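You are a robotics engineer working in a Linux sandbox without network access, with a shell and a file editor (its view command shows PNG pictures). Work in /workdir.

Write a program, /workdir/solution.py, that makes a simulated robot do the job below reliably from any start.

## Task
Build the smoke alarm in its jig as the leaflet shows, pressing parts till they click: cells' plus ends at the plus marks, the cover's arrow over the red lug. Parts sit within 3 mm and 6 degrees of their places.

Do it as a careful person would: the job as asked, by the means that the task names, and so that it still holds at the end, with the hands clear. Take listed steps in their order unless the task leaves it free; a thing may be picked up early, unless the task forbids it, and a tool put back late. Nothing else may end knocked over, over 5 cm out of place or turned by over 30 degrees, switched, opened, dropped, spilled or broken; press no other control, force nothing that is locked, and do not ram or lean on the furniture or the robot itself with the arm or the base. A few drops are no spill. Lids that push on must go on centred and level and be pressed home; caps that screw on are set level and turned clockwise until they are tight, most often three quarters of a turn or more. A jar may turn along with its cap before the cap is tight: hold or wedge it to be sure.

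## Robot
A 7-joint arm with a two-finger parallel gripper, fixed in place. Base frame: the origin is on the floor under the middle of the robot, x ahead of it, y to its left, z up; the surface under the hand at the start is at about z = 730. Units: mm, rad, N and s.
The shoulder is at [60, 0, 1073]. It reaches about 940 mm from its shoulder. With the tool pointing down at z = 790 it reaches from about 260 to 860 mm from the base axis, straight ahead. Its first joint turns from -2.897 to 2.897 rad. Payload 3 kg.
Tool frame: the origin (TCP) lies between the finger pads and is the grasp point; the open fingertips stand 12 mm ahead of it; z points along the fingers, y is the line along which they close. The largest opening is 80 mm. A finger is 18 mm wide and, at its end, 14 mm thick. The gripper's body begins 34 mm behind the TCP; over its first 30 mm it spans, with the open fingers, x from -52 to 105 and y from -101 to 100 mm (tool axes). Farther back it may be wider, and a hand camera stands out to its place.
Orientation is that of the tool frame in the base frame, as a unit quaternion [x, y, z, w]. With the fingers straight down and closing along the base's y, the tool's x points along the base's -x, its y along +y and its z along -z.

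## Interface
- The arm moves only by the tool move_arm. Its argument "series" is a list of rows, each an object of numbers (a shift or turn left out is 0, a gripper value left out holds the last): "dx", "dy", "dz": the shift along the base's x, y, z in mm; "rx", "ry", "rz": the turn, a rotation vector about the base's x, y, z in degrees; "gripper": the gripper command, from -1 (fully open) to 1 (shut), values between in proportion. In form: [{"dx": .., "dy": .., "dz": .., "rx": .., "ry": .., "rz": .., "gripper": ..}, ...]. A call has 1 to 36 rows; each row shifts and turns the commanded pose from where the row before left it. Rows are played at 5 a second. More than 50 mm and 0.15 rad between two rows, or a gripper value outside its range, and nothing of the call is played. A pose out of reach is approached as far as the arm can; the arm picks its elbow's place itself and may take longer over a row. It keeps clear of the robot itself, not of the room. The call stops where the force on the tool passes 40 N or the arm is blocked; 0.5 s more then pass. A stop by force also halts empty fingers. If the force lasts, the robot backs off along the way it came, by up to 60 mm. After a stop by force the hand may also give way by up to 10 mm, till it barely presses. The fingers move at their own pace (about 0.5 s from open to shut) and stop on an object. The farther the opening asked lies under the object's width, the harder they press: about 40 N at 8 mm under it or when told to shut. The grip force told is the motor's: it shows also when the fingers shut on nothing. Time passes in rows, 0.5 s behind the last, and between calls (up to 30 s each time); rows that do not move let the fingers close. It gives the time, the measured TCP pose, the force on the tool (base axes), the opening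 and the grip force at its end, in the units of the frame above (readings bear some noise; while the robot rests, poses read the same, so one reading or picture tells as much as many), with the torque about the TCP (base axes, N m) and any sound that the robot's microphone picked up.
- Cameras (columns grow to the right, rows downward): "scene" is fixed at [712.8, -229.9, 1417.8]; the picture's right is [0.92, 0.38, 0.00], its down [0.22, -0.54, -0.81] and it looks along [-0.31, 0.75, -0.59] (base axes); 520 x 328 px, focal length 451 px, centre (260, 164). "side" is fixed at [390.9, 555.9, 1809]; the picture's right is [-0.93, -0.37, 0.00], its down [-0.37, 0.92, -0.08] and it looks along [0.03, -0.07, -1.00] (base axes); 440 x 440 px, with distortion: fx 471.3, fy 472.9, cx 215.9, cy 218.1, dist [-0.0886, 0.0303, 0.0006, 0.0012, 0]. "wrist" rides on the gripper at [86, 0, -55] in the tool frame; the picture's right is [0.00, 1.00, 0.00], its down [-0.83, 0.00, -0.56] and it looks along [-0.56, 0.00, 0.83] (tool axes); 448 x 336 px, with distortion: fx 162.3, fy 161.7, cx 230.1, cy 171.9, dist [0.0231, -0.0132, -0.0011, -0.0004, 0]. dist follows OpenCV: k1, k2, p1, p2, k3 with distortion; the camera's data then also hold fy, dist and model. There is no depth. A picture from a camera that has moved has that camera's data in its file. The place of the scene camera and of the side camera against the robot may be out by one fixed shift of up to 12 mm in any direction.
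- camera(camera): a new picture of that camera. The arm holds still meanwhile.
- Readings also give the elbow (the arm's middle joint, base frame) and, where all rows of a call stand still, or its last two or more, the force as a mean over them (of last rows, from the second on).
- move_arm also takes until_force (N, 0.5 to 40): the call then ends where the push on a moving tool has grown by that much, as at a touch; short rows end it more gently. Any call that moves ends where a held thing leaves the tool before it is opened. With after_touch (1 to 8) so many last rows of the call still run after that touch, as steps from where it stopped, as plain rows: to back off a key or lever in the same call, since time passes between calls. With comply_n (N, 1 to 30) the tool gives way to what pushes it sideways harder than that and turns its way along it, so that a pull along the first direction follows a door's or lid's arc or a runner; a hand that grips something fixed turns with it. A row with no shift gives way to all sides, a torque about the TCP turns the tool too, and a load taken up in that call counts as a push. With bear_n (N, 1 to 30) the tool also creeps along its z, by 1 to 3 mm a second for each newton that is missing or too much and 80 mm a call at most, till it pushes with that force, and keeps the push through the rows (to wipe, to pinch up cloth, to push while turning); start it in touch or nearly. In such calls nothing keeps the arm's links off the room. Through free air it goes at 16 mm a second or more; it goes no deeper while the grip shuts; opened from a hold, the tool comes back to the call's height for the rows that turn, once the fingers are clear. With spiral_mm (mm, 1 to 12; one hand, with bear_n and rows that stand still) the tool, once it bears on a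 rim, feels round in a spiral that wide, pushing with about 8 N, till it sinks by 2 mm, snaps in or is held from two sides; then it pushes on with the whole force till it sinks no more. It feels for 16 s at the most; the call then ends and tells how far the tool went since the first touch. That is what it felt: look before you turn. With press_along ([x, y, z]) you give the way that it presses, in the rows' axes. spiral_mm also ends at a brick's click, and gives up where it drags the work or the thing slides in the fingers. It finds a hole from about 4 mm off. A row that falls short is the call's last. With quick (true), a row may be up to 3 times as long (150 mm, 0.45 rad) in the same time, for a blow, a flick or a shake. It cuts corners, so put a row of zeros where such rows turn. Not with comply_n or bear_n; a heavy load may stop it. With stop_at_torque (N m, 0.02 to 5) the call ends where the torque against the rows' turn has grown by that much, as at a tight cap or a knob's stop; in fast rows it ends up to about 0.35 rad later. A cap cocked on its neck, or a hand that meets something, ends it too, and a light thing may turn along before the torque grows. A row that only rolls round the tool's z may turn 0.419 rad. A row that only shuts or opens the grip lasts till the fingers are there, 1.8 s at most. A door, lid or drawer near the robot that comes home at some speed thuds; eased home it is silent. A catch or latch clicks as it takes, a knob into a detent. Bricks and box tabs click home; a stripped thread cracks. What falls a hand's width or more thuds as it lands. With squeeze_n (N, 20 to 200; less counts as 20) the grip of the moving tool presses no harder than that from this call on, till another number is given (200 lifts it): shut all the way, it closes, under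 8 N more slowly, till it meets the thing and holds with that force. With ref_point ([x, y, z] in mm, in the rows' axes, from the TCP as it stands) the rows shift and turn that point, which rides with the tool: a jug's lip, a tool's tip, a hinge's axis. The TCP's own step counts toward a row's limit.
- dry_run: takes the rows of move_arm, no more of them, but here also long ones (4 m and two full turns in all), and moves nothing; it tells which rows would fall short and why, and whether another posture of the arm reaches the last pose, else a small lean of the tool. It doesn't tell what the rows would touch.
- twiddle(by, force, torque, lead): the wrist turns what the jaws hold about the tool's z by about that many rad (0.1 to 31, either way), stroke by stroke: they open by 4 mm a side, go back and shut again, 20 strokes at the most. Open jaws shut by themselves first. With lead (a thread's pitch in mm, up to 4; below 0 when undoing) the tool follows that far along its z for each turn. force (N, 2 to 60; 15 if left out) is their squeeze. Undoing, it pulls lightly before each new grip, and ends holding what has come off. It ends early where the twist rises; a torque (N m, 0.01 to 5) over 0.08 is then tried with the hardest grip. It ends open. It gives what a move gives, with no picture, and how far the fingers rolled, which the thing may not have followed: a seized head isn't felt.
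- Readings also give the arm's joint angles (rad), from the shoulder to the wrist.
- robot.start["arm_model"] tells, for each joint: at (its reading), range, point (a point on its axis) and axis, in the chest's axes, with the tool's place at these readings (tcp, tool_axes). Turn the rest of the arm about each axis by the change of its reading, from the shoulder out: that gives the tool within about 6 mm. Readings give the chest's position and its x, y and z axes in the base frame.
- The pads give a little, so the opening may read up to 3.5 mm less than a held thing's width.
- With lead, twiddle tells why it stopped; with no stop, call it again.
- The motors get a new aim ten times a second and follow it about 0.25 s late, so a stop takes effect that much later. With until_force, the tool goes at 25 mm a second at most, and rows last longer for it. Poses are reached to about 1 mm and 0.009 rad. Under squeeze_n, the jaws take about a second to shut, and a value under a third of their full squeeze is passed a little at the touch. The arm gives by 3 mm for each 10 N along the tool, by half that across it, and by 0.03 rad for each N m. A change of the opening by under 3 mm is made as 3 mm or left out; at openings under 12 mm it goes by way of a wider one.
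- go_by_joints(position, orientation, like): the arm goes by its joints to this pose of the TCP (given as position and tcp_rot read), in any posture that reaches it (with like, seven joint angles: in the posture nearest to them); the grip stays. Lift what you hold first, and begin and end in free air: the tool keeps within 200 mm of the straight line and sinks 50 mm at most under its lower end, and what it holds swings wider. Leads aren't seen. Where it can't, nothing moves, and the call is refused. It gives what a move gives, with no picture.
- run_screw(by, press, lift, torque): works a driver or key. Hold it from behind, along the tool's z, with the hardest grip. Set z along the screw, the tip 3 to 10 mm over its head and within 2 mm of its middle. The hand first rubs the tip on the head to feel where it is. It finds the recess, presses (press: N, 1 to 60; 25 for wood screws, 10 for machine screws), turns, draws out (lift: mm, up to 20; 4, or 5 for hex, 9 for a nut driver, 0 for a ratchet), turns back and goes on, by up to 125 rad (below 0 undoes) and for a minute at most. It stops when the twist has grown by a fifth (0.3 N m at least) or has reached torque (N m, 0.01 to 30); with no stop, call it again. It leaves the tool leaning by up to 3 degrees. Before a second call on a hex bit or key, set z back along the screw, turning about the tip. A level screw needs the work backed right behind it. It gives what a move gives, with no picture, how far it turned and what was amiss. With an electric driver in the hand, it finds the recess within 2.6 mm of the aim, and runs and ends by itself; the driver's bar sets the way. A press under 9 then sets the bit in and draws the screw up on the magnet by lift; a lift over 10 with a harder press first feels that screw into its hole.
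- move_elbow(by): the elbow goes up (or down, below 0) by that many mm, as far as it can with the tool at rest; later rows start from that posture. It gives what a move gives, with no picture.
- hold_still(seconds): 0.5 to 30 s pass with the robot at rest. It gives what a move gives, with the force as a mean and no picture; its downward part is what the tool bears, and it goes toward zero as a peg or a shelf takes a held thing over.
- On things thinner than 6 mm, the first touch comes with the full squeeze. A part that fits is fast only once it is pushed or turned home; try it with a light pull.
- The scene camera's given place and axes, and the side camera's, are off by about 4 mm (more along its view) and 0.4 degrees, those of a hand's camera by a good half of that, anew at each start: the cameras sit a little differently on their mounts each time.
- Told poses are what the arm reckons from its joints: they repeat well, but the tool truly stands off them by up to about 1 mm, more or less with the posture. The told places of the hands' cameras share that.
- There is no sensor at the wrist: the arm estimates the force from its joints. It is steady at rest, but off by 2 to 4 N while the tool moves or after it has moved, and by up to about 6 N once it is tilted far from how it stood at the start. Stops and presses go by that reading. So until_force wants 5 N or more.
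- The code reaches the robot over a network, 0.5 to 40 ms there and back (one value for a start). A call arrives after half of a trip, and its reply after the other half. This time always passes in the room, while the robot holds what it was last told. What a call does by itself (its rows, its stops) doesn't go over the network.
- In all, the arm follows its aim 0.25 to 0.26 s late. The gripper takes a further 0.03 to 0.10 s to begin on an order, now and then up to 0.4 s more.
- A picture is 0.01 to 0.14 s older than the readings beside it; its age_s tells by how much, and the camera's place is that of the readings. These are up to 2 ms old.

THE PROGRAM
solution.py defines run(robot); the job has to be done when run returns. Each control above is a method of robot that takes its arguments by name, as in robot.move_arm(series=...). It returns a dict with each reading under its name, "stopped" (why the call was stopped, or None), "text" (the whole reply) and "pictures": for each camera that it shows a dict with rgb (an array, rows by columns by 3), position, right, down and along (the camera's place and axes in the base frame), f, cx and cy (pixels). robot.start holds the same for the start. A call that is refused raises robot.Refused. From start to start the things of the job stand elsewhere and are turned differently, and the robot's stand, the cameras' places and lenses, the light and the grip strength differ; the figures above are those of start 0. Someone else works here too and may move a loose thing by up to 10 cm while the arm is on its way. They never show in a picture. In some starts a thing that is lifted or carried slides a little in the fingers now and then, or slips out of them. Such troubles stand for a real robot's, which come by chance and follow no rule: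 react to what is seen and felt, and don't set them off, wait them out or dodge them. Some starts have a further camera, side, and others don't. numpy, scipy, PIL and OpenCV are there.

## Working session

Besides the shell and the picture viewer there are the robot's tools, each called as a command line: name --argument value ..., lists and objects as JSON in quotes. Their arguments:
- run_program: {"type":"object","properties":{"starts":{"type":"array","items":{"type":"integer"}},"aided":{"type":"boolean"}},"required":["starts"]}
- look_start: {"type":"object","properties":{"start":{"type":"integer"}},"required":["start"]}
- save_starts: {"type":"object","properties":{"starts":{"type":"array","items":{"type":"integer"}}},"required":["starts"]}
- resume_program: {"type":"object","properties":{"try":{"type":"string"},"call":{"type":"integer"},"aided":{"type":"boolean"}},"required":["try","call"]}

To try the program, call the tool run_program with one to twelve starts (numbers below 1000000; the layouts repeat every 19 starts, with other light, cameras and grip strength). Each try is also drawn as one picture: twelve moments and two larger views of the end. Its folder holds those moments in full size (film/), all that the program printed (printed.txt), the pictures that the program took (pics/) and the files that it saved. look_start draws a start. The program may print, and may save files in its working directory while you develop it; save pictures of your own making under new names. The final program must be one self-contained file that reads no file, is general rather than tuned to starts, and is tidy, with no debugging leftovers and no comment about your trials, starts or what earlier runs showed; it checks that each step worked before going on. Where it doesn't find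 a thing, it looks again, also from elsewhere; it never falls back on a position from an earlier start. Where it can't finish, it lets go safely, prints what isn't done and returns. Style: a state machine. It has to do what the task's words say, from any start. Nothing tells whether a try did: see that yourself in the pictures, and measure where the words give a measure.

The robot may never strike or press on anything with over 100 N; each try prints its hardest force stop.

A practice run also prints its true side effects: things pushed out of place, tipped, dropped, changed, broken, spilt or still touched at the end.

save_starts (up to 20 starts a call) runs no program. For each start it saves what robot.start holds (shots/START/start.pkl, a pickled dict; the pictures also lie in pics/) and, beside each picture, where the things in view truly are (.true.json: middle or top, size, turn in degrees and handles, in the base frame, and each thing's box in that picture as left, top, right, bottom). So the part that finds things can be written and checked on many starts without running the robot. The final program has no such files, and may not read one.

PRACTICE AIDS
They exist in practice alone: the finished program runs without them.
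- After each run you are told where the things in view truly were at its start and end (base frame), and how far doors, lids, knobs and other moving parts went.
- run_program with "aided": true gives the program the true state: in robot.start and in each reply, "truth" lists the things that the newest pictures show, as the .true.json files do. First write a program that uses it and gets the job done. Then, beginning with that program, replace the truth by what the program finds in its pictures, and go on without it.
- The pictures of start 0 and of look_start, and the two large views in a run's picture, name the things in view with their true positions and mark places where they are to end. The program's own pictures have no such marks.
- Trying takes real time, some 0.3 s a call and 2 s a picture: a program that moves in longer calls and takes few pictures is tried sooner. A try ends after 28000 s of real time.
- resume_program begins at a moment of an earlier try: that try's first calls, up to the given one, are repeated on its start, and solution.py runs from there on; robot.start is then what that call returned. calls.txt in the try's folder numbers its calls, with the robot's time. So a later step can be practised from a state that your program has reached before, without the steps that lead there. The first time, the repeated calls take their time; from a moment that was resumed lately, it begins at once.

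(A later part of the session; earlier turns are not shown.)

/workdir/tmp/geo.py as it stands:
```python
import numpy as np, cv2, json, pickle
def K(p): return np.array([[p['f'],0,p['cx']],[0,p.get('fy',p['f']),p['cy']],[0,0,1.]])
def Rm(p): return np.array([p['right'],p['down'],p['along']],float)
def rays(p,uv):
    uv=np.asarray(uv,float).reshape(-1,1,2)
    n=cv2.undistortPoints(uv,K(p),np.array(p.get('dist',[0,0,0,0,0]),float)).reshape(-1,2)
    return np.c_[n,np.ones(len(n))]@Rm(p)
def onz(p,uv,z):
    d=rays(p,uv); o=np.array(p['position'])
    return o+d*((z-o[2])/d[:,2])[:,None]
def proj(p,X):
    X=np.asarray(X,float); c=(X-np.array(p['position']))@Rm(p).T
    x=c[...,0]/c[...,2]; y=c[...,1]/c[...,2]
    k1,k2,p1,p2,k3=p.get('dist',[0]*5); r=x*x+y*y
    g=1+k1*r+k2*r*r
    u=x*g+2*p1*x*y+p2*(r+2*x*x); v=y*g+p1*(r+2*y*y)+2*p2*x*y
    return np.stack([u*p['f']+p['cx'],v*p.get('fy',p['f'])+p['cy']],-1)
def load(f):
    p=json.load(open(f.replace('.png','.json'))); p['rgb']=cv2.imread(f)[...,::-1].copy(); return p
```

View /workdir/tmp/a.png

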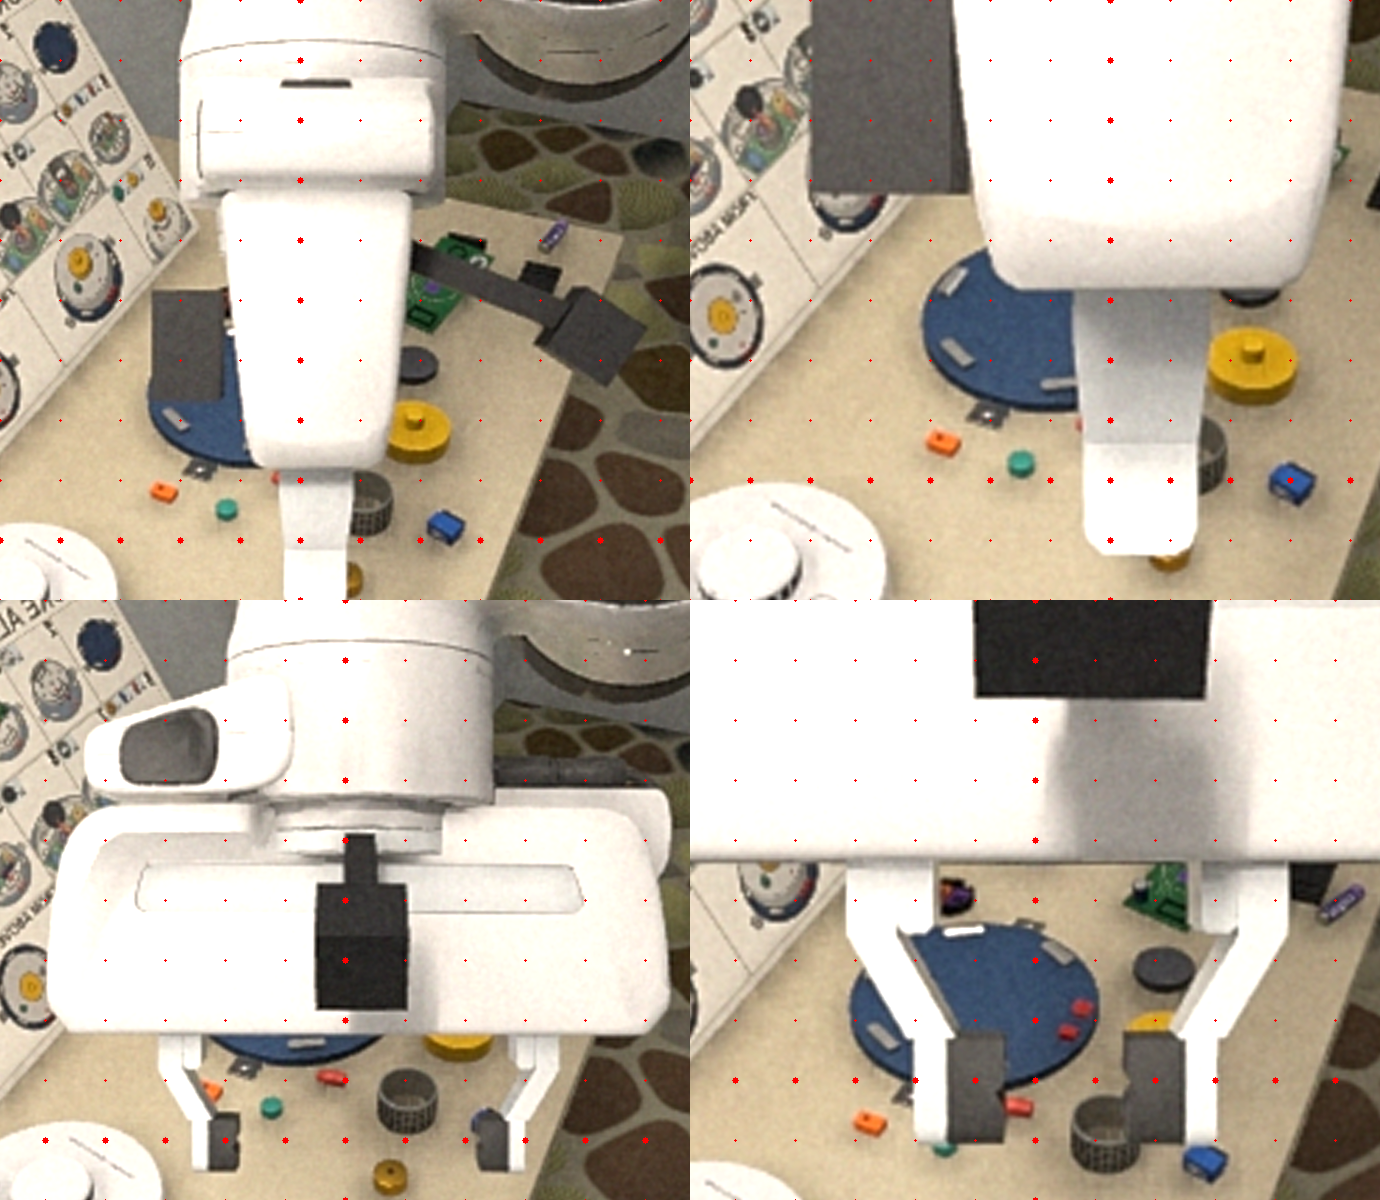

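```bash
cd /workdir
cat > lib.py <<'E'
import numpy as np, math, json, pickle, time
from scipy.spatial.transform import Rotation as Rot
def Rdown(yaw_deg,lean=0):
    """tool pointing down; yaw 0 = camera looks along +x; lean>0: body leans to the box side"""
    return Rot.from_euler('z',yaw_deg,degrees=True)*Rot.from_euler('y',180+lean,degrees=True)
def azim(p): return math.degrees(math.atan2(p[1],p[0]-60))
class Arm:
    def __init__(s,robot):
        s.r=robot; s.last=robot.start; s.sync(); s.cp,s.cR=s.p,s.R
    def sync(s):
        s.p=np.array(s.last['position'],float); s.R=Rot.from_quat(s.last['tcp_rot'])
    def show(s,tag='',q=False):
        l=s.last
        print(tag,'t',l['time'],'p',l['position'],'err',np.round(s.p-s.cp,1),np.round(np.degrees((s.R*s.cR.inv()).as_rotvec()),2),'F',l['ft_force'],'w',l['width'],l['finger_force'],l['joint angles'] if q else '',l['stopped'] or '', {k:v for k,v in l.items() if k not in('time','position','tcp_rot','ft_force','ft_torque','width','finger_force','stopped','text','pictures','truth','elbow','chest position','chest axes','arm_model','joint angles',"joints allow a turn about the tool's z of") and not k.startswith('stop')} or '')
    def go(s,p=None,R=None,grip=None,step=45,rstep=0.14,rest=0,**kw):
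        p=s.cp if p is None else np.array(p,float); R=s.cR if R is None else R
        d=p-s.cp; rv=(R*s.cR.inv()).as_rotvec()
        n=max(1,math.ceil(np.linalg.norm(d)/step),math.ceil(np.linalg.norm(rv)/rstep))
        row=dict(zip(('dx','dy','dz','rx','ry','rz'),map(float,np.r_[d/n,np.degrees(rv)/n])))
        if grip is not None: row['gripper']=float(grip)
        rows=[row]*n+[{'dx':0}]*rest
        while rows:
            s.last=s.r.move_arm(series=rows[:36],**kw); rows=rows[36:]
            if s.last['stopped']: break
        s.sync(); s.cp,s.cR=(s.p,s.R) if s.last['stopped'] else (p,R)
        return s.last
    def pic(s,cam='wrist'):
        r=s.r.camera(camera=cam); return r
E
cat > solution.py <<'E'
import sys; sys.path.insert(0,'/workdir')
from lib import *
def run(robot):
    a=Arm(robot)
    a.go([430,-20,850],Rdown(0),grip=1); a.show('far',1)
    a.go(); a.show('rest')
    a.go(rest=5); a.show('rest')
    a.go([430,-40,770]); a.show('down')
    a.go(rest=3); a.show('rest')
    for d in ([.3,0,0],[.3,0,0],[.3,0,0],[-.3,0,0],[-.3,0,0],[0,.3,0],[0,.3,0],[0,-.6,0],[0,0,.3],[0,0,-.6],[3,0,0],[-3,0,0]):
        a.go(a.cp+d); a.show(str(d))
    for d in (0.3,0.3,-0.6):
        a.go(R=Rot.from_euler('z',d,degrees=True)*a.cR); a.show('rot')
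    a.go([430,-40,750],step=4); a.show('slow')
    a.go([430,-40,735],step=2,until_force=6); a.show('touch'); print(a.last['text'])
    a.go(rest=2); a.show('rest')
    for i in range(5):
        a.go(a.cp-[0,0,2],rest=2); a.show('press')
    a.go([430,-40,760]); a.show('up')
    a.go([430,-40,744]); a.show('near')
    a.go(bear_n=20,rest=8); a.show('bear'); print(a.last['text'])
    a.go(); a.show('after')
    a.go([430,-40,760]); a.show('up')
    a.go([430,-40,720],step=2,until_force=35); a.show('touch35'); a.go(); a.show('rest')
    a.go([430,-40,900]); a.show('up',1)
    print(robot.dry_run(series=[dict(dx=100,rz=170)])['text'])
    r=robot.go_by_joints(position=[400,300,900],orientation=list(Rdown(150).as_quat()),like=[0.7,0,0,2.2,0,0.8,-1.9]); print(r['text'])
    r=robot.go_by_joints(position=[400,300,900],orientation=list(Rdown(-60).as_quat()),like=[0.7,0,0,2.2,0,0.8,1.7]); print(r['text'])
    print(robot.hold_still(seconds=0.5)['text'])
    print(a.pic().keys())
E
```

```text
(no output)
```

run_program --starts '[6]'

```text
start 6: the program ran to its end; ended at 47 s after 41 calls; force stops 0; side effects: none; picture: runs/006_start6/film.png
truly, at the start (base frame, mm): alarm shell middle [590.0, 278.0, 738.0], turned -85.0 degrees; green circuit board middle [446.0, 120.0, 739.0], turned 12.0 degrees; insect screen middle [646.0, 130.0, 743.0], turned -18.0 degrees; black sensor chamber middle [399.0, 199.0, 735.0], turned 179.0 degrees; orange emitter middle [434.0, 20.0, 734.0], turned 110.0 degrees; purple receiver middle [356.0, -153.0, 734.0], turned -97.0 degrees; brass horn middle [343.0, 122.0, 738.0], turned -16.0 degrees; blue radio module middle [655.0, -54.0, 736.0], turned 13.0 degrees; red light pipe middle [463.0, -90.0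, 736.0], turned -108.0 degrees; grey chamber lid middle [373.0, -21.0, 736.0], turned 65.0 degrees; purple cell middle [371.0, 336.0, 737.0], turned 80.0 degrees; purple cell middle [445.0, 250.0, 740.0], turned -89.0 degrees; alarm cover middle [539.0, -232.0, 752.0], turned 33.0 degrees; teal test button middle [504.0, -105.0, 736.0], turned -160.0 degrees; yellow dust cap middle [376.0, -330.0, 744.0], turned -172.0 degrees; leaflet middle [789.0, 10.0, 863.0], turned -90.0 degrees
truly, at the end (base frame, mm): alarm shell middle [590.0, 278.0, 738.0], turned -85.0 degrees; green circuit board middle [446.0, 120.0, 739.0], turned 12.0 degrees; insect screen middle [646.0, 130.0, 743.0], turned -18.0 degrees; black sensor chamber middle [399.0, 199.0, 735.0], turned 179.0 degrees; orange emitter middle [434.0, 20.0, 734.0], turned 110.0 degrees; purple receiver middle [356.0, -153.0, 734.0], turned -97.0 degrees; brass horn middle [343.0, 122.0, 738.0], turned -16.0 degrees; blue radio module middle [655.0, -54.0, 736.0], turned 13.0 degrees; red light pipe middle [463.0, -90.0, 736.0], turned -108.0 degrees; grey chamber lid middle [373.0, -21.0, 736.0], turned 65.0 degrees; purple cell middle [371.0, 336.0, 737.0], turned 80.0 degrees; purple cell middle [445.0, 250.0, 740.0], turned -89.0 degrees; alarm cover middle [539.0, -232.0, 752.0], turned 33.0 degrees; teal test button middle [504.0, -105.0, 736.0], turned -160.0 degrees; yellow dust cap middle [376.0, -330.0, 744.0], turned -172.0 degrees
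n force': [-4.37, 0.06, 18.46]}
time: 30.9
position: [430.1, -39.9, 742.2]
tcp_rot: [0.0, 1.0, 0.0, 0.0]
ft_force: [-4.8, 0.2, 20.0]
mean force: [-4.37, 0.06, 18.46]
ft_torque: [-0.01, 0.09, 0.17]
width: 0.0
finger_force: 21.7
joint angles: [-0.14, 0.398, 0.002, 2.733, -0.126, 0.01, -0.01]
elbow: [256.9, -27.1, 1332.0]
joints allow a turn about the tool's z of: [3.142, -4.538]
chest position: [-0.3, -0.0, 1073.1]
chest axes: [[1.0, 0.0, 0.0003], [0.0, 1.0, 0.0], [-0.0003, 0.0, 1.0]]
after t 31.6 p [430.1, -39.9, 742.2] err [ 0.1  0.1 -1.8] [ 0.11 -0.11  0.  ] F [-4.7, 0.2, 19.9] w 0.0 22.3   {'mean force': [-4.72, 0.12, 19.97]}
up t 32.4 p [429.6, -39.7, 752.1] err [-0.4  0.3 -7.9] [-0.   -0.   -0.11] F [-0.2, 0.2, -1.4] w 0.0 21.9   
touch35 t 35.4 p [429.7, -39.6, 742.3] err [0. 0. 0.] [0. 0. 0.] F [-0.3, -0.8, -0.1] w 0.0 22.7  stopped in row 12: the force on the tool changed by as much as was asked; the commanded pose now lies on the row's line, as far along as the tool got 
rest t 36.1 p [429.9, -39.6, 742.1] err [ 0.2  0.  -0.2] [-0.   -0.11  0.  ] F [-1.4, -0.9, 0.6] w 0.0 21.9   {'mean force': [-1.43, -0.82, 1.05]}
up t 37.4 p [429.0, -40.2, 899.5] err [-1.  -0.2 -0.5] [-0.   -0.23  0.  ] F [-1.7, -0.4, -1.8] w 0.0 22.4 [-0.22, -0.192, 0.12, 2.813, 0.045, 0.52, -0.14]  
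every row is in reach
time: 40.5
position: [400.2, 300.4, 900.0]
tcp_rot: [0.966, -0.259, 0.002, 0.001]
ft_force: [-1.2, -1.1, -1.1]
ft_torque: [0.15, -0.11, 0.11]
width: 0.0
finger_force: 21.7
joint angles: [0.475, 0.026, 0.248, 2.55, -0.017, 0.567, -1.881]
elbow: [129.0, 58.0, 1386.9]
chest position: [0.0, 0.1, 1073.1]
chest axes: [[1.0, 0.0001, 0.0], [-0.0001, 1.0, 0.0], [0.0, 0.0, 1.0]]
time: 46.1
position: [399.8, 299.9, 900.0]
tcp_rot: [0.499, 0.866, 0.001, -0.001]
ft_force: [0.8, -1.8, -0.1]
ft_torque: [0.1, 0.2, 0.13]
width: 0.0
finger_force: 21.9
joint angles: [0.513, 0.023, 0.208, 2.553, -0.005, 0.564, 1.772]
elbow: [127.9, 58.0, 1386.9]
chest position: [0.0, -0.0, 1073.1]
chest axes: [[1.0, 0.0, 0.0], [0.0, 1.0, 0.0], [0.0, 0.0, 1.0]]
time: 47.1
position: [399.8, 299.9, 900.0]
tcp_rot: [0.498, 0.867, 0.0, -0.001]
ft_force: [0.7, -1.8, -0.1]
mean force: [0.75, -1.8, -0.07]
ft_torque: [0.11, 0.19, 0.18]
width: 0.0
finger_force: 22.3
joint angles: [0.513, 0.023, 0.208, 2.553, -0.005, 0.564, 1.77]
elbow: [127.9, 58.0, 1386.9]
chest position: [0.0, -0.0, 1073.1]
chest axes: [[1.0, 0.0, 0.0], [0.0, 1.0, 0.0], [0.0, 0.0, 1.0]]
dict_keys(['stopped', 'text', 'taken', 'pictures'])
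```

```bash
cd /workdir; cat $(ls -d runs/* | tail -1)/printed.txt | grep -v -e ^chest -e ^elbow -e ^ft_t -e ^width -e ^finger| cut -c1-260 | head -62
```

```text
far t 1.6 p [429.6, -19.7, 849.9] err [-0.4  0.3 -0.1] [-0.11  0.34 -0.23] F [-0.4, -1.8, 1.5] w 0.0 22.6 [-0.166, -0.023, 0.115, 2.819, 0.002, 0.353, -0.051]  
rest t 2.3 p [429.7, -19.7, 850.1] err [-0.3  0.3  0.1] [ 0.    0.23 -0.11] F [-0.7, -1.4, 1.0] w 0.0 22.3   {'mean force': [-0.67, -1.4, 1.09]}
rest t 4.0 p [429.7, -19.7, 850.1] err [-0.3  0.3  0.1] [ 0.    0.23 -0.11] F [-0.7, -1.3, 1.1] w 0.0 22.0   {'mean force': [-0.7, -1.36, 1.07]}
down t 4.9 p [430.4, -40.3, 770.1] err [ 0.4 -0.3  0.1] [ 0.    0.11 -0.11] F [1.9, 0.1, 0.4] w 0.0 22.4   
rest t 6.2 p [430.0, -40.4, 769.8] err [ 0.  -0.4 -0.2] [-0.11  0.11 -0.11] F [2.1, 0.4, 0.3] w 0.0 22.4   {'mean force': [2.03, 0.41, 0.32]}
[0.3, 0, 0] t 7.0 p [430.0, -40.4, 769.8] err [-0.3 -0.4 -0.2] [-0.11  0.11 -0.11] F [2.0, 0.4, 0.3] w 0.0 22.0   
[0.3, 0, 0] t 7.7 p [430.9, -40.0, 769.8] err [ 0.3  0.  -0.2] [-0.11  0.11 -0.11] F [1.4, 0.6, 0.1] w 0.0 22.1   
[0.3, 0, 0] t 8.4 p [430.9, -40.0, 769.8] err [-0.   0.  -0.2] [-0.11  0.11 -0.11] F [1.3, 0.5, 0.2] w 0.0 22.0   
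[-0.3, 0, 0] t 9.1 p [431.2, -39.9, 769.9] err [ 0.6  0.1 -0.1] [-0.11  0.11 -0.11] F [1.2, 0.6, 0.2] w 0.0 22.5   
[-0.3, 0, 0] t 9.8 p [431.2, -39.9, 769.8] err [ 0.9  0.1 -0.2] [-0.11  0.11 -0.11] F [1.3, 0.5, 0.2] w 0.0 22.1   
[0, 0.3, 0] t 10.6 p [431.2, -39.9, 769.9] err [ 0.9 -0.2 -0.1] [-0.11  0.11 -0.11] F [1.3, 0.6, 0.1] w 0.0 21.9   
[0, 0.3, 0] t 11.3 p [430.5, -39.0, 770.1] err [0.2 0.4 0.1] [-0.11  0.11 -0.  ] F [0.4, 0.6, 0.2] w 0.0 22.0   
[0, -0.6, 0] t 12.0 p [430.4, -40.1, 770.0] err [ 0.1 -0.1  0. ] [-0.11  0.11 -0.11] F [0.5, -1.0, 0.3] w 0.0 22.6   
[0, 0, 0.3] t 12.7 p [430.5, -39.8, 769.9] err [ 0.2  0.2 -0.4] [-0.11  0.11 -0.11] F [0.8, -1.4, 0.6] w 0.0 21.8   
[0, 0, -0.6] t 13.4 p [430.5, -39.8, 769.9] err [0.2 0.2 0.2] [-0.11  0.11 -0.11] F [0.8, -1.4, 0.6] w 0.0 22.0   
[3, 0, 0] t 14.2 p [433.0, -39.9, 769.9] err [-0.3  0.1  0.2] [-0.11  0.11 -0.11] F [-0.3, -0.7, 0.4] w 0.0 22.1   
[-3, 0, 0] t 14.9 p [430.3, -39.7, 769.5] err [ 0.   0.3 -0.2] [-0.11  0.11 -0.  ] F [-0.3, -1.2, 1.2] w 0.0 22.2   
rot t 15.6 p [430.3, -39.7, 769.5] err [ 0.   0.3 -0.2] [-0.11  0.11  0.16] F [-0.6, -1.5, 0.7] w 0.0 22.2   
rot t 16.3 p [430.3, -39.7, 769.5] err [ 0.   0.3 -0.2] [-0.12  0.11 -0.26] F [-0.5, -1.6, 0.7] w 0.0 21.9   
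rot t 17.1 p [430.3, -39.7, 769.5] err [ 0.   0.3 -0.2] [-0.11  0.11 -0.11] F [-0.4, -1.4, 0.4] w 0.0 22.0   
slow t 18.6 p [430.0, -39.7, 750.4] err [0.  0.3 0.4] [-0.11  0.11  0.  ] F [-0.5, 0.5, 1.2] w 0.0 22.4   
touch t 20.4 p [429.9, -39.8, 742.3] err [0. 0. 0.] [0. 0. 0.] F [0.5, 0.9, 2.0] w 0.0 21.9  stopped in row 7: the force on the tool changed by as much as was asked; the commanded pose now lies on the row's line, as far along as the tool got 
time: 20.4
position: [429.9, -39.8, 742.3]
tcp_rot: [0.0, 1.0, -0.001, -0.001]
ft_force: [0.5, 0.9, 2.0]
joint angles: [-0.136, 0.396, 0.002, 2.735, -0.124, 0.012, -0.01]
joints allow a turn about the tool's z of: [3.142, -4.538]
stopped in row 7: the force on the tool changed by as much as was asked; the commanded pose now lies on the row's line, as far along as the tool got
rest t 21.6 p [430.0, -39.8, 742.3] err [0.1 0.  0. ] [0. 0. 0.] F [0.5, 1.0, 2.2] w 0.0 22.3   {'mean force': [0.42, 1.05, 2.44]}
press t 22.7 p [429.9, -39.8, 742.2] err [0.  0.  1.9] [ 0.11 -0.11  0.  ] F [-1.1, 1.3, 8.0] w 0.0 21.9   {'mean force': [-1.13, 1.25, 7.89]}
press t 23.8 p [429.9, -39.8, 742.2] err [0.  0.  3.9] [ 0.11 -0.11  0.  ] F [-2.7, 1.4, 13.8] w 0.0 22.0   {'mean force': [-2.66, 1.45, 13.76]}
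press t 24.9 p [429.9, -39.8, 742.2] err [0.  0.  5.9] [ 0.11 -0.11  0.  ] F [-4.1, 1.7, 19.5] w 0.0 21.8   {'mean force': [-4.14, 1.61, 19.52]}
press t 26.0 p [429.9, -39.8, 742.2] err [0.  0.  7.9] [ 0.11 -0.11  0.  ] F [-5.6, 1.7, 25.3] w 0.0 22.1   {'mean force': [-5.62, 1.77, 25.36]}
press t 27.1 p [429.9, -39.8, 742.2] err [0.  0.  9.9] [ 0.11 -0.11  0.  ] F [-7.1, 1.8, 31.1] w 0.0 21.8   {'mean force': [-7.08, 1.99, 31.18]}
up t 27.9 p [429.8, -39.5, 759.5] err [-0.2  0.5 -0.5] [0. 0. 0.] F [-1.9, -0.3, -1.1] w 0.0 22.6   
near t 28.6 p [430.1, -39.9, 744.3] err [0.1 0.1 0.3] [-0.   -0.   -0.11] F [-0.3, -0.2, 1.3] w 0.0 22.0   
bear t 30.9 p [430.1, -39.9, 742.2] err [ 0.1  0.1 -1.8] [ 0.11 -0.11  0.  ] F [-4.8, 0.2, 20.0] w 0.0 21.7   {'mean force': [-4.37, 0.06, 18.46]}
time: 30.9
position: [430.1, -39.9, 742.2]
tcp_rot: [0.0, 1.0, 0.0, 0.0]
ft_force: [-4.8, 0.2, 20.0]
mean force: [-4.37, 0.06, 18.46]
joint angles: [-0.14, 0.398, 0.002, 2.733, -0.126, 0.01, -0.01]
joints allow a turn about the tool's z of: [3.142, -4.538]
after t 31.6 p [430.1, -39.9, 742.2] err [ 0.1  0.1 -1.8] [ 0.11 -0.11  0.  ] F [-4.7, 0.2, 19.9] w 0.0 22.3   {'mean force': [-4.72, 0.12, 19.97]}
up t 32.4 p [429.6, -39.7, 752.1] err [-0.4  0.3 -7.9] [-0.   -0.   -0.11] F [-0.2, 0.2, -1.4] w 0.0 21.9   
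touch35 t 35.4 p [429.7, -39.6, 742.3] err [0. 0. 0.] [0. 0. 0.] F [-0.3, -0.8, -0.1] w 0.0 22.7  stopped in row 12: the force on the tool changed by as much as was asked; the commanded pose now lies on the row's line, as far along as the tool got 
rest t 36.1 p [429.9, -39.6, 742.1] err [ 0.2  0.  -0.2] [-0.   -0.11  0.  ] F [-1.4, -0.9, 0.6] w 0.0 21.9   {'mean force': [-1.43, -0.82, 1.05]}
up t 37.4 p [429.0, -40.2, 899.5] err [-1.  -0.2 -0.5] [-0.   -0.23  0.  ] F [-1.7, -0.4, -1.8] w 0.0 22.4 [-0.22, -0.192, 0.12, 2.813, 0.045, 0.52, -0.14]  
every row is in reach
time: 40.5
position: [400.2, 300.4, 900.0]
tcp_rot: [0.966, -0.259, 0.002, 0.001]
ft_force: [-1.2, -1.1, -1.1]
joint angles: [0.475, 0.026, 0.248, 2.55, -0.017, 0.567, -1.881]
time: 46.1
position: [399.8, 299.9, 900.0]
tcp_rot: [0.499, 0.866, 0.001, -0.001]
ft_force: [0.8, -1.8, -0.1]
joint angles: [0.513, 0.023, 0.208, 2.553, -0.005, 0.564, 1.772]
time: 47.1
```

```bash
cd /workdir
python3 - <<'E'
import pickle,numpy as np,cv2
from scipy.spatial.transform import Rotation as Rot
for n in range(19):
    d=pickle.load(open(f'shots/{n}/start.pkl','rb')); p=d['pictures']['wrist']
    A=np.array(d['arm_model']['tool_axes'])
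    g=p['rgb'].astype(float).mean(2)
    noise=np.std((g-cv2.blur(g,(3,3)))[310:330,150:300])
    gy=np.abs(np.diff(g[285:310,150:300].mean(1)))
    print(n,np.round(A@(p['position']-np.array(d['position'])),1),np.round(A@p['along'],4),np.round(A@p['right'],4),p['cx'],p['cy'],'noise %.2f'%noise,'mean',p['rgb'][305:,100:350].mean((0,1)).round(), 'sharp %.2f'%(gy.max()/gy.sum()))
E
cat > solution.py <<'E'
import sys; sys.path.insert(0,'/workdir')
from lib import *
def run(robot):
    a=Arm(robot)
    T=[t for t in robot.start['truth'] if t['name']!='leaflet' and 'plug' not in t['name']]
    st6=abs(robot.start['position'][1]+101)<2
    J=np.array([560,10.]) if st6 else np.array([475,528.]); n=np.array([1,0.]) if st6 else np.array([.7071,.7071])
    T.insert(0,dict(name='jig',centre=[*J,736],size=[180,180,10],foot_top_z=[730,745]))
    S=J+n*-140+np.array([-n[1],n[0]])*255
    T.append(dict(name='strips',centre=[*S,736],size=[120,120,10],foot_top_z=[730,745]))
    out=[]; yaw=0; dirn=1
    def turn(p,y):
        nonlocal yaw
        k=max(1,math.ceil(abs(y-yaw)/150)); p0=a.cp
        for i in range(k): a.go(p0+(np.array(p)-p0)*(i+1)/k,Rdown(yaw+(y-yaw)*(i+1)/k))
        yaw=y
    for t in T:
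        c=np.array(t['centre'],float); big=max(t['size'])>100
        az=azim(c)
        views=[(-85,60),(-30,15),(10,75),(50,45),(95,20),(140,70),(185,40)][::dirn]; dirn=-dirn
        r=robot.go_by_joints(position=[*(c[:2]-n*max(0,(c[:2]-J)@n)),900],orientation=list(Rdown(az+views[0][0]/2).as_quat()),like=[math.radians(az),0,0,2.2,0,0.8,-math.radians(views[0][0]/2)]); a.last=r; a.sync(); a.cp,a.cR=a.p,a.R; yaw=az+views[0][0]/2
        for dy,off in views:
            y=az+dy; R=Rdown(y)
            z=max(t['foot_top_z'][1]+16,768)+(18 if big else 0)+(25 if t['name']=='jig' else 0)
            u=np.array([math.cos(math.radians(y)),math.sin(math.radians(y)),0])
            p=np.array([c[0],c[1],z])+(86-(off*0.6+35 if big else off))*u
            if any(np.linalg.norm(p[:2]-o['centre'][:2])<135 for o in T if o['name']=='alarm cover'): p[2]=max(p[2],792)
            hand=np.array([[30,103,-34],[-30,103,-34],[30,-103,-34],[-30,-103,-34],[108,0,-52],[-55,0,-48],[0,55,12],[0,-55,12]])
            W=R.apply(hand)+p
            if (((W[:,:2]-J)@n-120)-(W[:,2]-730)*0.53).max()>-5: continue
            a.go([*a.cp[:2],810]); turn([*p[:2],810],y); a.go(p,R,rest=1)
            r=a.pic(); out.append((t['name'],len(out),r['pictures']['wrist'],t,a.last['position'],a.last['tcp_rot'],a.last['joint angles'],a.last['width']))
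            if a.last['stopped']: a.show(t['name'])
        a.go([*a.cp[:2],830]); a.go([*(a.cp[:2]-n*max(0,(a.cp[:2]-J)@n)),900])
    turn([*J,800],azim(J))
    for g in (-1,-0.5,0,0.5,0.75,1):
        a.go(grip=g,rest=3); r=a.pic(); out.append(('fingers',len(out),r['pictures']['wrist'],None,a.last['position'],a.last['tcp_rot'],a.last['joint angles'],a.last['width']))
    a.go([*J,760]); a.go([*J,735],step=2,until_force=6); a.show('jig touch'); a.go([*J,850])
    pickle.dump(out,open('close.pkl','wb'))
E
python3 -c "
import sys; sys.path.insert(0,'tmp')
from geo import *
print(onz(load('shots/0/pics/000_side.png'),[[606/3,702/3]],738))
"
```

```text
0 [ 86.5  -0.  -54.1] [-0.563  -0.0012  0.8264] [-1.1e-03  1.0e+00  6.0e-04] 230.1 171.9 noise 1.42 mean [103.  99.  93.] sharp 0.33
1 [ 84.9   0.2 -53.8] [-0.562  -0.0011  0.8271] [-1.1e-03  1.0e+00  6.0e-04] 230.1 171.9 noise 4.44 mean [89. 91. 86.] sharp 0.22
2 [ 85.1   0.8 -53.8] [-5.617e-01  1.000e-04  8.274e-01] [7.e-04 1.e+00 4.e-04] 230.1 171.9 noise 3.07 mean [89. 81. 73.] sharp 0.12
3 [ 85.2   0.3 -53.8] [-5.617e-01  1.000e-04  8.272e-01] [-0.0016  1.     -0.0013] 230.1 171.9 noise 1.31 mean [89. 96. 96.] sharp 0.20
4 [ 85.    0.3 -53.8] [-0.5627  0.0014  0.8267] [ 0.001  1.    -0.001] 230.1 171.9 noise 1.46 mean [83. 84. 78.] sharp 0.52
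5 [ 85.4  -1.  -53.9] [-0.5617  0.001   0.8273] [ 1.2e-03  1.0e+00 -4.0e-04] 230.1 171.9 noise 0.87 mean [115. 111. 105.] sharp 0.18
6 [ 85.6   0.9 -54. ] [-5.626e-01  1.000e-04  8.269e-01] [ 2.e-04  1.e+00 -0.e+00] 230.1 171.9 noise 0.78 mean [82. 82. 75.] sharp 0.22
7 [ 85.8  -0.4 -53.9] [-0.5617  0.0009  0.8273] [ 8.e-04  1.e+00 -5.e-04] 230.1 171.9 noise 1.50 mean [96. 98. 94.] sharp 0.30
8 [ 85.2   0.2 -53.9] [-5.614e-01 -3.000e-04  8.276e-01] [-8.e-04  1.e+00 -1.e-04] 230.1 171.9 noise 1.72 mean [108. 110. 105.] sharp 0.37
9 [ 86.1  -0.3 -53.9] [-5.617e-01  4.000e-04  8.275e-01] [ 5.e-04  1.e+00 -2.e-04] 230.1 171.9 noise 0.66 mean [86. 84. 76.] sharp 0.09
10 [ 86.2   0.6 -53.8] [-5.620e-01  7.000e-04  8.273e-01] [0.0013 1.     0.    ] 230.1 171.9 noise 1.32 mean [83. 78. 71.] sharp 0.19
11 [ 84.9  -0.6 -54. ] [-0.5609 -0.0014  0.8279] [-1.7e-03  1.0e+00  5.0e-04] 230.1 171.9 noise 4.69 mean [106. 109. 106.] sharp 0.11
12 [ 85.8   0.5 -53.9] [-5.626e-01  7.000e-04  8.268e-01] [ 1.3e-03  1.0e+00 -1.0e-04] 230.1 171.9 noise 1.50 mean [90. 90. 87.] sharp 0.46
13 [ 86.4   0.5 -53.9] [-5.612e-01  1.000e-04  8.276e-01] [6.e-04 1.e+00 3.e-04] 230.1 171.9 noise 5.22 mean [88. 88. 83.] sharp 0.09
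14 [ 85.8  -0.7 -53.8] [-0.5628  0.0009  0.8266] [ 9.e-04  1.e+00 -5.e-04] 230.1 171.9 noise 5.23 mean [99. 90. 81.] sharp 0.11
15 [ 85.6   0.7 -53.9] [-5.633e-01  5.000e-04  8.263e-01] [ 6.e-04  1.e+00 -2.e-04] 230.1 171.9 noise 1.29 mean [46. 45. 43.] sharp 0.19
16 [ 85.1  -0.7 -53.6] [-0.5625 -0.      0.8269] [1.e-04 1.e+00 0.e+00] 230.1 171.9 noise 5.70 mean [100.  99.  96.] sharp 0.12
17 [ 85.   -0.6 -53.6] [-5.627e-01 -3.000e-04  8.267e-01] [-5.e-04  1.e+00 -0.e+00] 230.1 171.9 noise 0.63 mean [96. 98. 95.] sharp 0.19
18 [ 86.2  -0.2 -53.9] [-5.628e-01 -8.000e-04  8.266e-01] [-1.e-03  1.e+00  3.e-04] 230.1 171.9 noise 1.71 mean [82. 81. 92.] sharp 0.16
[[437.54527689 524.74640786 738.        ]]
```

```bash
cd /workdir; sed -i 's/np.array(\[560,10.\]) if st6 else np.array(\[475,528.\])/np.array([531,10.]) if st6 else np.array([437,525.])/; s/@n-120)/@n-150)/; s/S=J+n\*-140/S=J+n*-120/' solution.py
```

```text
(no output)
```

run_program --starts '[6,0]' --aided true

```text
start 6: the program ran to its end; ended at 505 s after 501 calls; force stops 0; side effects: none; picture: runs/007_start6/film.png
truly, at the start (base frame, mm): alarm shell middle [590.0, 278.0, 738.0], turned -85.0 degrees; green circuit board middle [446.0, 120.0, 739.0], turned 12.0 degrees; insect screen middle [646.0, 130.0, 743.0], turned -18.0 degrees; black sensor chamber middle [399.0, 199.0, 735.0], turned 179.0 degrees; orange emitter middle [434.0, 20.0, 734.0], turned 110.0 degrees; purple receiver middle [356.0, -153.0, 734.0], turned -97.0 degrees; brass horn middle [343.0, 122.0, 738.0], turned -16.0 degrees; blue radio module middle [655.0, -54.0, 736.0], turned 13.0 degrees; red light pipe middle [463.0, -90.0, 736.0], turned -108.0 degrees; grey chamber lid middle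 [373.0, -21.0, 736.0], turned 65.0 degrees; purple cell middle [371.0, 336.0, 737.0], turned 80.0 degrees; purple cell middle [445.0, 250.0, 740.0], turned -89.0 degrees; alarm cover middle [539.0, -232.0, 752.0], turned 33.0 degrees; teal test button middle [504.0, -105.0, 736.0], turned -160.0 degrees; yellow dust cap middle [376.0, -330.0, 744.0], turned -172.0 degrees; leaflet middle [789.0, 10.0, 863.0], turned -90.0 degrees
truly, at the end (base frame, mm): alarm shell middle [590.0, 278.0, 738.0], turned -85.0 degrees; green circuit board middle [446.0, 120.0, 739.0], turned 12.0 degrees; insect screen middle [646.0, 130.0, 743.0], turned -18.0 degrees; black sensor chamber middle [399.0, 199.0, 735.0], turned 179.0 degrees; orange emitter middle [434.0, 20.0, 734.0], turned 110.0 degrees; purple receiver middle [356.0, -153.0, 734.0], turned -97.0 degrees; brass horn middle [343.0, 122.0, 738.0], turned -16.0 degrees; blue radio module middle [655.0, -54.0, 736.0], turned 13.0 degrees; red light pipe middle [463.0, -90.0, 736.0], turned -108.0 degrees; grey chamber lid middle [373.0, -21.0, 736.0], turned 65.0 degrees; purple cell middle [371.0, 336.0, 737.0], turned 80.0 degrees; purple cell middle [445.0, 250.0, 740.0], turned -89.0 degrees; alarm cover middle [539.0, -232.0, 752.0], turned 33.0 degrees; teal test button middle [504.0, -105.0, 736.0], turned -160.0 degrees; yellow dust cap middle [376.0, -330.0, 744.0], turned -172.0 degrees; leaflet middle [789.0, 10.0, 863.0], turned -90.0 degrees
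grey chamber lid t 302.5 p [361.1, -9.6, 809.9] err [0. 0. 0.] [0. 0. 0.] F [0.7, 0.0, 0.8] w 80.0 0.0  stopped in row 1: the arm was blocked (arm near the robot's body); the commanded pose is now the measured one 
jig touch t 504.0 p [530.5, 9.0, 752.4] err [0. 0. 0.] [0. 0. 0.] F [0.0, -0.5, 2.0] w 0.0 24.7  stopped in row 6: the force on the tool changed by as much as was asked; the commanded pose now lies on the row's line, as far along as the tool got

start 0: the program ran to its end; ended at 510 s after 532 calls; force stops 2, the hardest at 40 N; side effects: none; picture: runs/007_start0/film.png
truly, at the start (base frame, mm): alarm shell middle [305.0, 734.0, 738.0], turned -50.0 degrees; green circuit board middle [236.0, 602.0, 751.0], turned -32.0 degrees; insect screen middle [418.0, 370.0, 743.0], turned -153.0 degrees; black sensor chamber middle [418.0, 656.0, 735.0], turned -132.0 degrees; orange emitter middle [549.0, 446.0, 734.0], turned -132.0 degrees; purple receiver middle [580.0, 290.0, 734.0], turned 63.0 degrees; brass horn middle [459.0, 310.0, 738.0], turned 171.0 degrees; blue radio module middle [368.0, 332.0, 736.0], turned 152.0 degrees; red light pipe middle [458.0, 421.0, 736.0], turned -145.0 degrees; grey chamber lid middle [307.0, 509.0, 736.0], turned 129.0 degrees; purple cell middle [88.0, 638.0, 737.0], turned 143.0 degrees; purple cell middle [147.0, 527.0, 737.0], turned 156.0 degrees; alarm cover middle [682.0, 364.0, 752.0], turned 59.0 degrees; teal test button middle [512.0, 407.0, 736.0], turned 26.0 degrees; yellow dust cap middle [345.0, 431.0, 744.0], turned -58.0 degrees; leaflet middle [621.0, 706.0, 863.0], turned -45.0 degrees
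truly, at the end (base frame, mm): alarm shell middle [305.0, 734.0, 738.0], turned -50.0 degrees; green circuit board middle [236.0, 602.0, 751.0], turned -32.0 degrees; insect screen middle [420.0, 372.0, 743.0], turned -153.0 degrees; black sensor chamber middle [418.0, 656.0, 735.0], turned -132.0 degrees; orange emitter middle [549.0, 446.0, 734.0], turned -132.0 degrees; purple receiver middle [580.0, 290.0, 734.0], turned 63.0 degrees; brass horn middle [459.0, 310.0, 738.0], turned 171.0 degrees; blue radio module middle [368.0, 332.0, 736.0], turned 152.0 degrees; red light pipe middle [458.0, 421.0, 736.0], turned -145.0 degrees; grey chamber lid middle [307.0, 509.0, 736.0], turned 129.0 degrees; purple cell middle [88.0, 638.0, 737.0], turned 143.0 degrees; purple cell middle [147.0, 527.0, 737.0], turned 156.0 degrees; alarm cover middle [682.0, 364.0, 752.0], turned 59.0 degrees; teal test button middle [486.0, 353.0, 736.0], turned 28.0 degrees; yellow dust cap middle [345.0, 431.0, 744.0], turned -58.0 degrees; leaflet middle [621.0, 706.0, 863.0], turned -45.0 degrees
blue radio module t 231.4 p [388.0, 316.1, 768.5] err [0. 0. 0.] [0. 0. 0.] F [1.2, 0.1, 1.6] w 80.0 0.0  stopped in row 2: the force on the tool passed its limit at 40 N (the readings are from after the stop); the commanded pose is now the measured one 
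red light pipe t 266.3 p [441.6, 417.6, 768.2] err [0. 0. 0.] [0. 0. 0.] F [3.0, 0.6, 0.9] w 80.0 0.0  stopped in row 2: the force on the tool passed its limit at 40 N (the readings are from after the stop); the commanded pose is now the measured one 
jig touch t 508.9 p [437.2, 525.5, 751.5] err [0. 0. 0.] [0. 0. 0.] F [1.7, 0.2, 0.8] w 0.0 30.5  stopped in row 7: the force on the tool changed by as much as was asked; the commanded pose now lies on the row's line, as far along as the tool got
```

```bash
cd /workdir; cat > tmp/ortho.py <<'E'
import sys; sys.path.insert(0,'/workdir/tmp')
from geo import *
from scipy.spatial.transform import Rotation as Rot
def data(n): return pickle.load(open(f'/workdir/runs/007_start{n}/close.pkl','rb'))
def ortho(p,c,yaw,z,half,n,step=10,gain=1.4):
    g=np.linspace(-half,half,n); U,V=np.meshgrid(g,-g); a=np.radians(yaw)
    X=np.stack([c[0]+U*np.cos(a)-V*np.sin(a),c[1]+U*np.sin(a)+V*np.cos(a),z+0*U],-1)
    uv=proj(p,X).astype(np.float32)
    im=np.clip(cv2.remap(p['rgb'],uv[...,0],uv[...,1],cv2.INTER_CUBIC)[...,::-1]*gain,0,255).astype(np.uint8).copy()
    s=(n-1)/2/half
    if step:
      for u in range(-200,200,step):
        for v in range(-200,200,step): cv2.circle(im,(int(round((u+half)*s)),int(round((half-v)*s))),2 if u==0 or v==0 else 1,(255,255,0),-1)
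    return im
def steep(D,nm):
    L=[d for d in D if d[0]==nm]
    return sorted(L,key=lambda d:np.linalg.norm(np.array(d[2]['position'][:2])-d[3]['centre'][:2]))
if __name__=='__main__':
    D=data(0); D6=data(6)
    t=[]
    for DD,nm,z,half,yaw in((D,'jig',740,105,-45),(D,'alarm shell',736,85,None),(D6,'green circuit board',733,65,None),(D,'alarm cover',760,80,None)):
        d=steep(DD,nm)[1]; t.append(ortho(d[2],d[3]['centre'],d[3].get('yaw',yaw),z,half,850))
    cv2.imwrite('/workdir/tmp/a.png',np.vstack([np.hstack(t[:2]),np.hstack(t[2:])]))
E
python3 tmp/ortho.py
```

```text
(no output)
```

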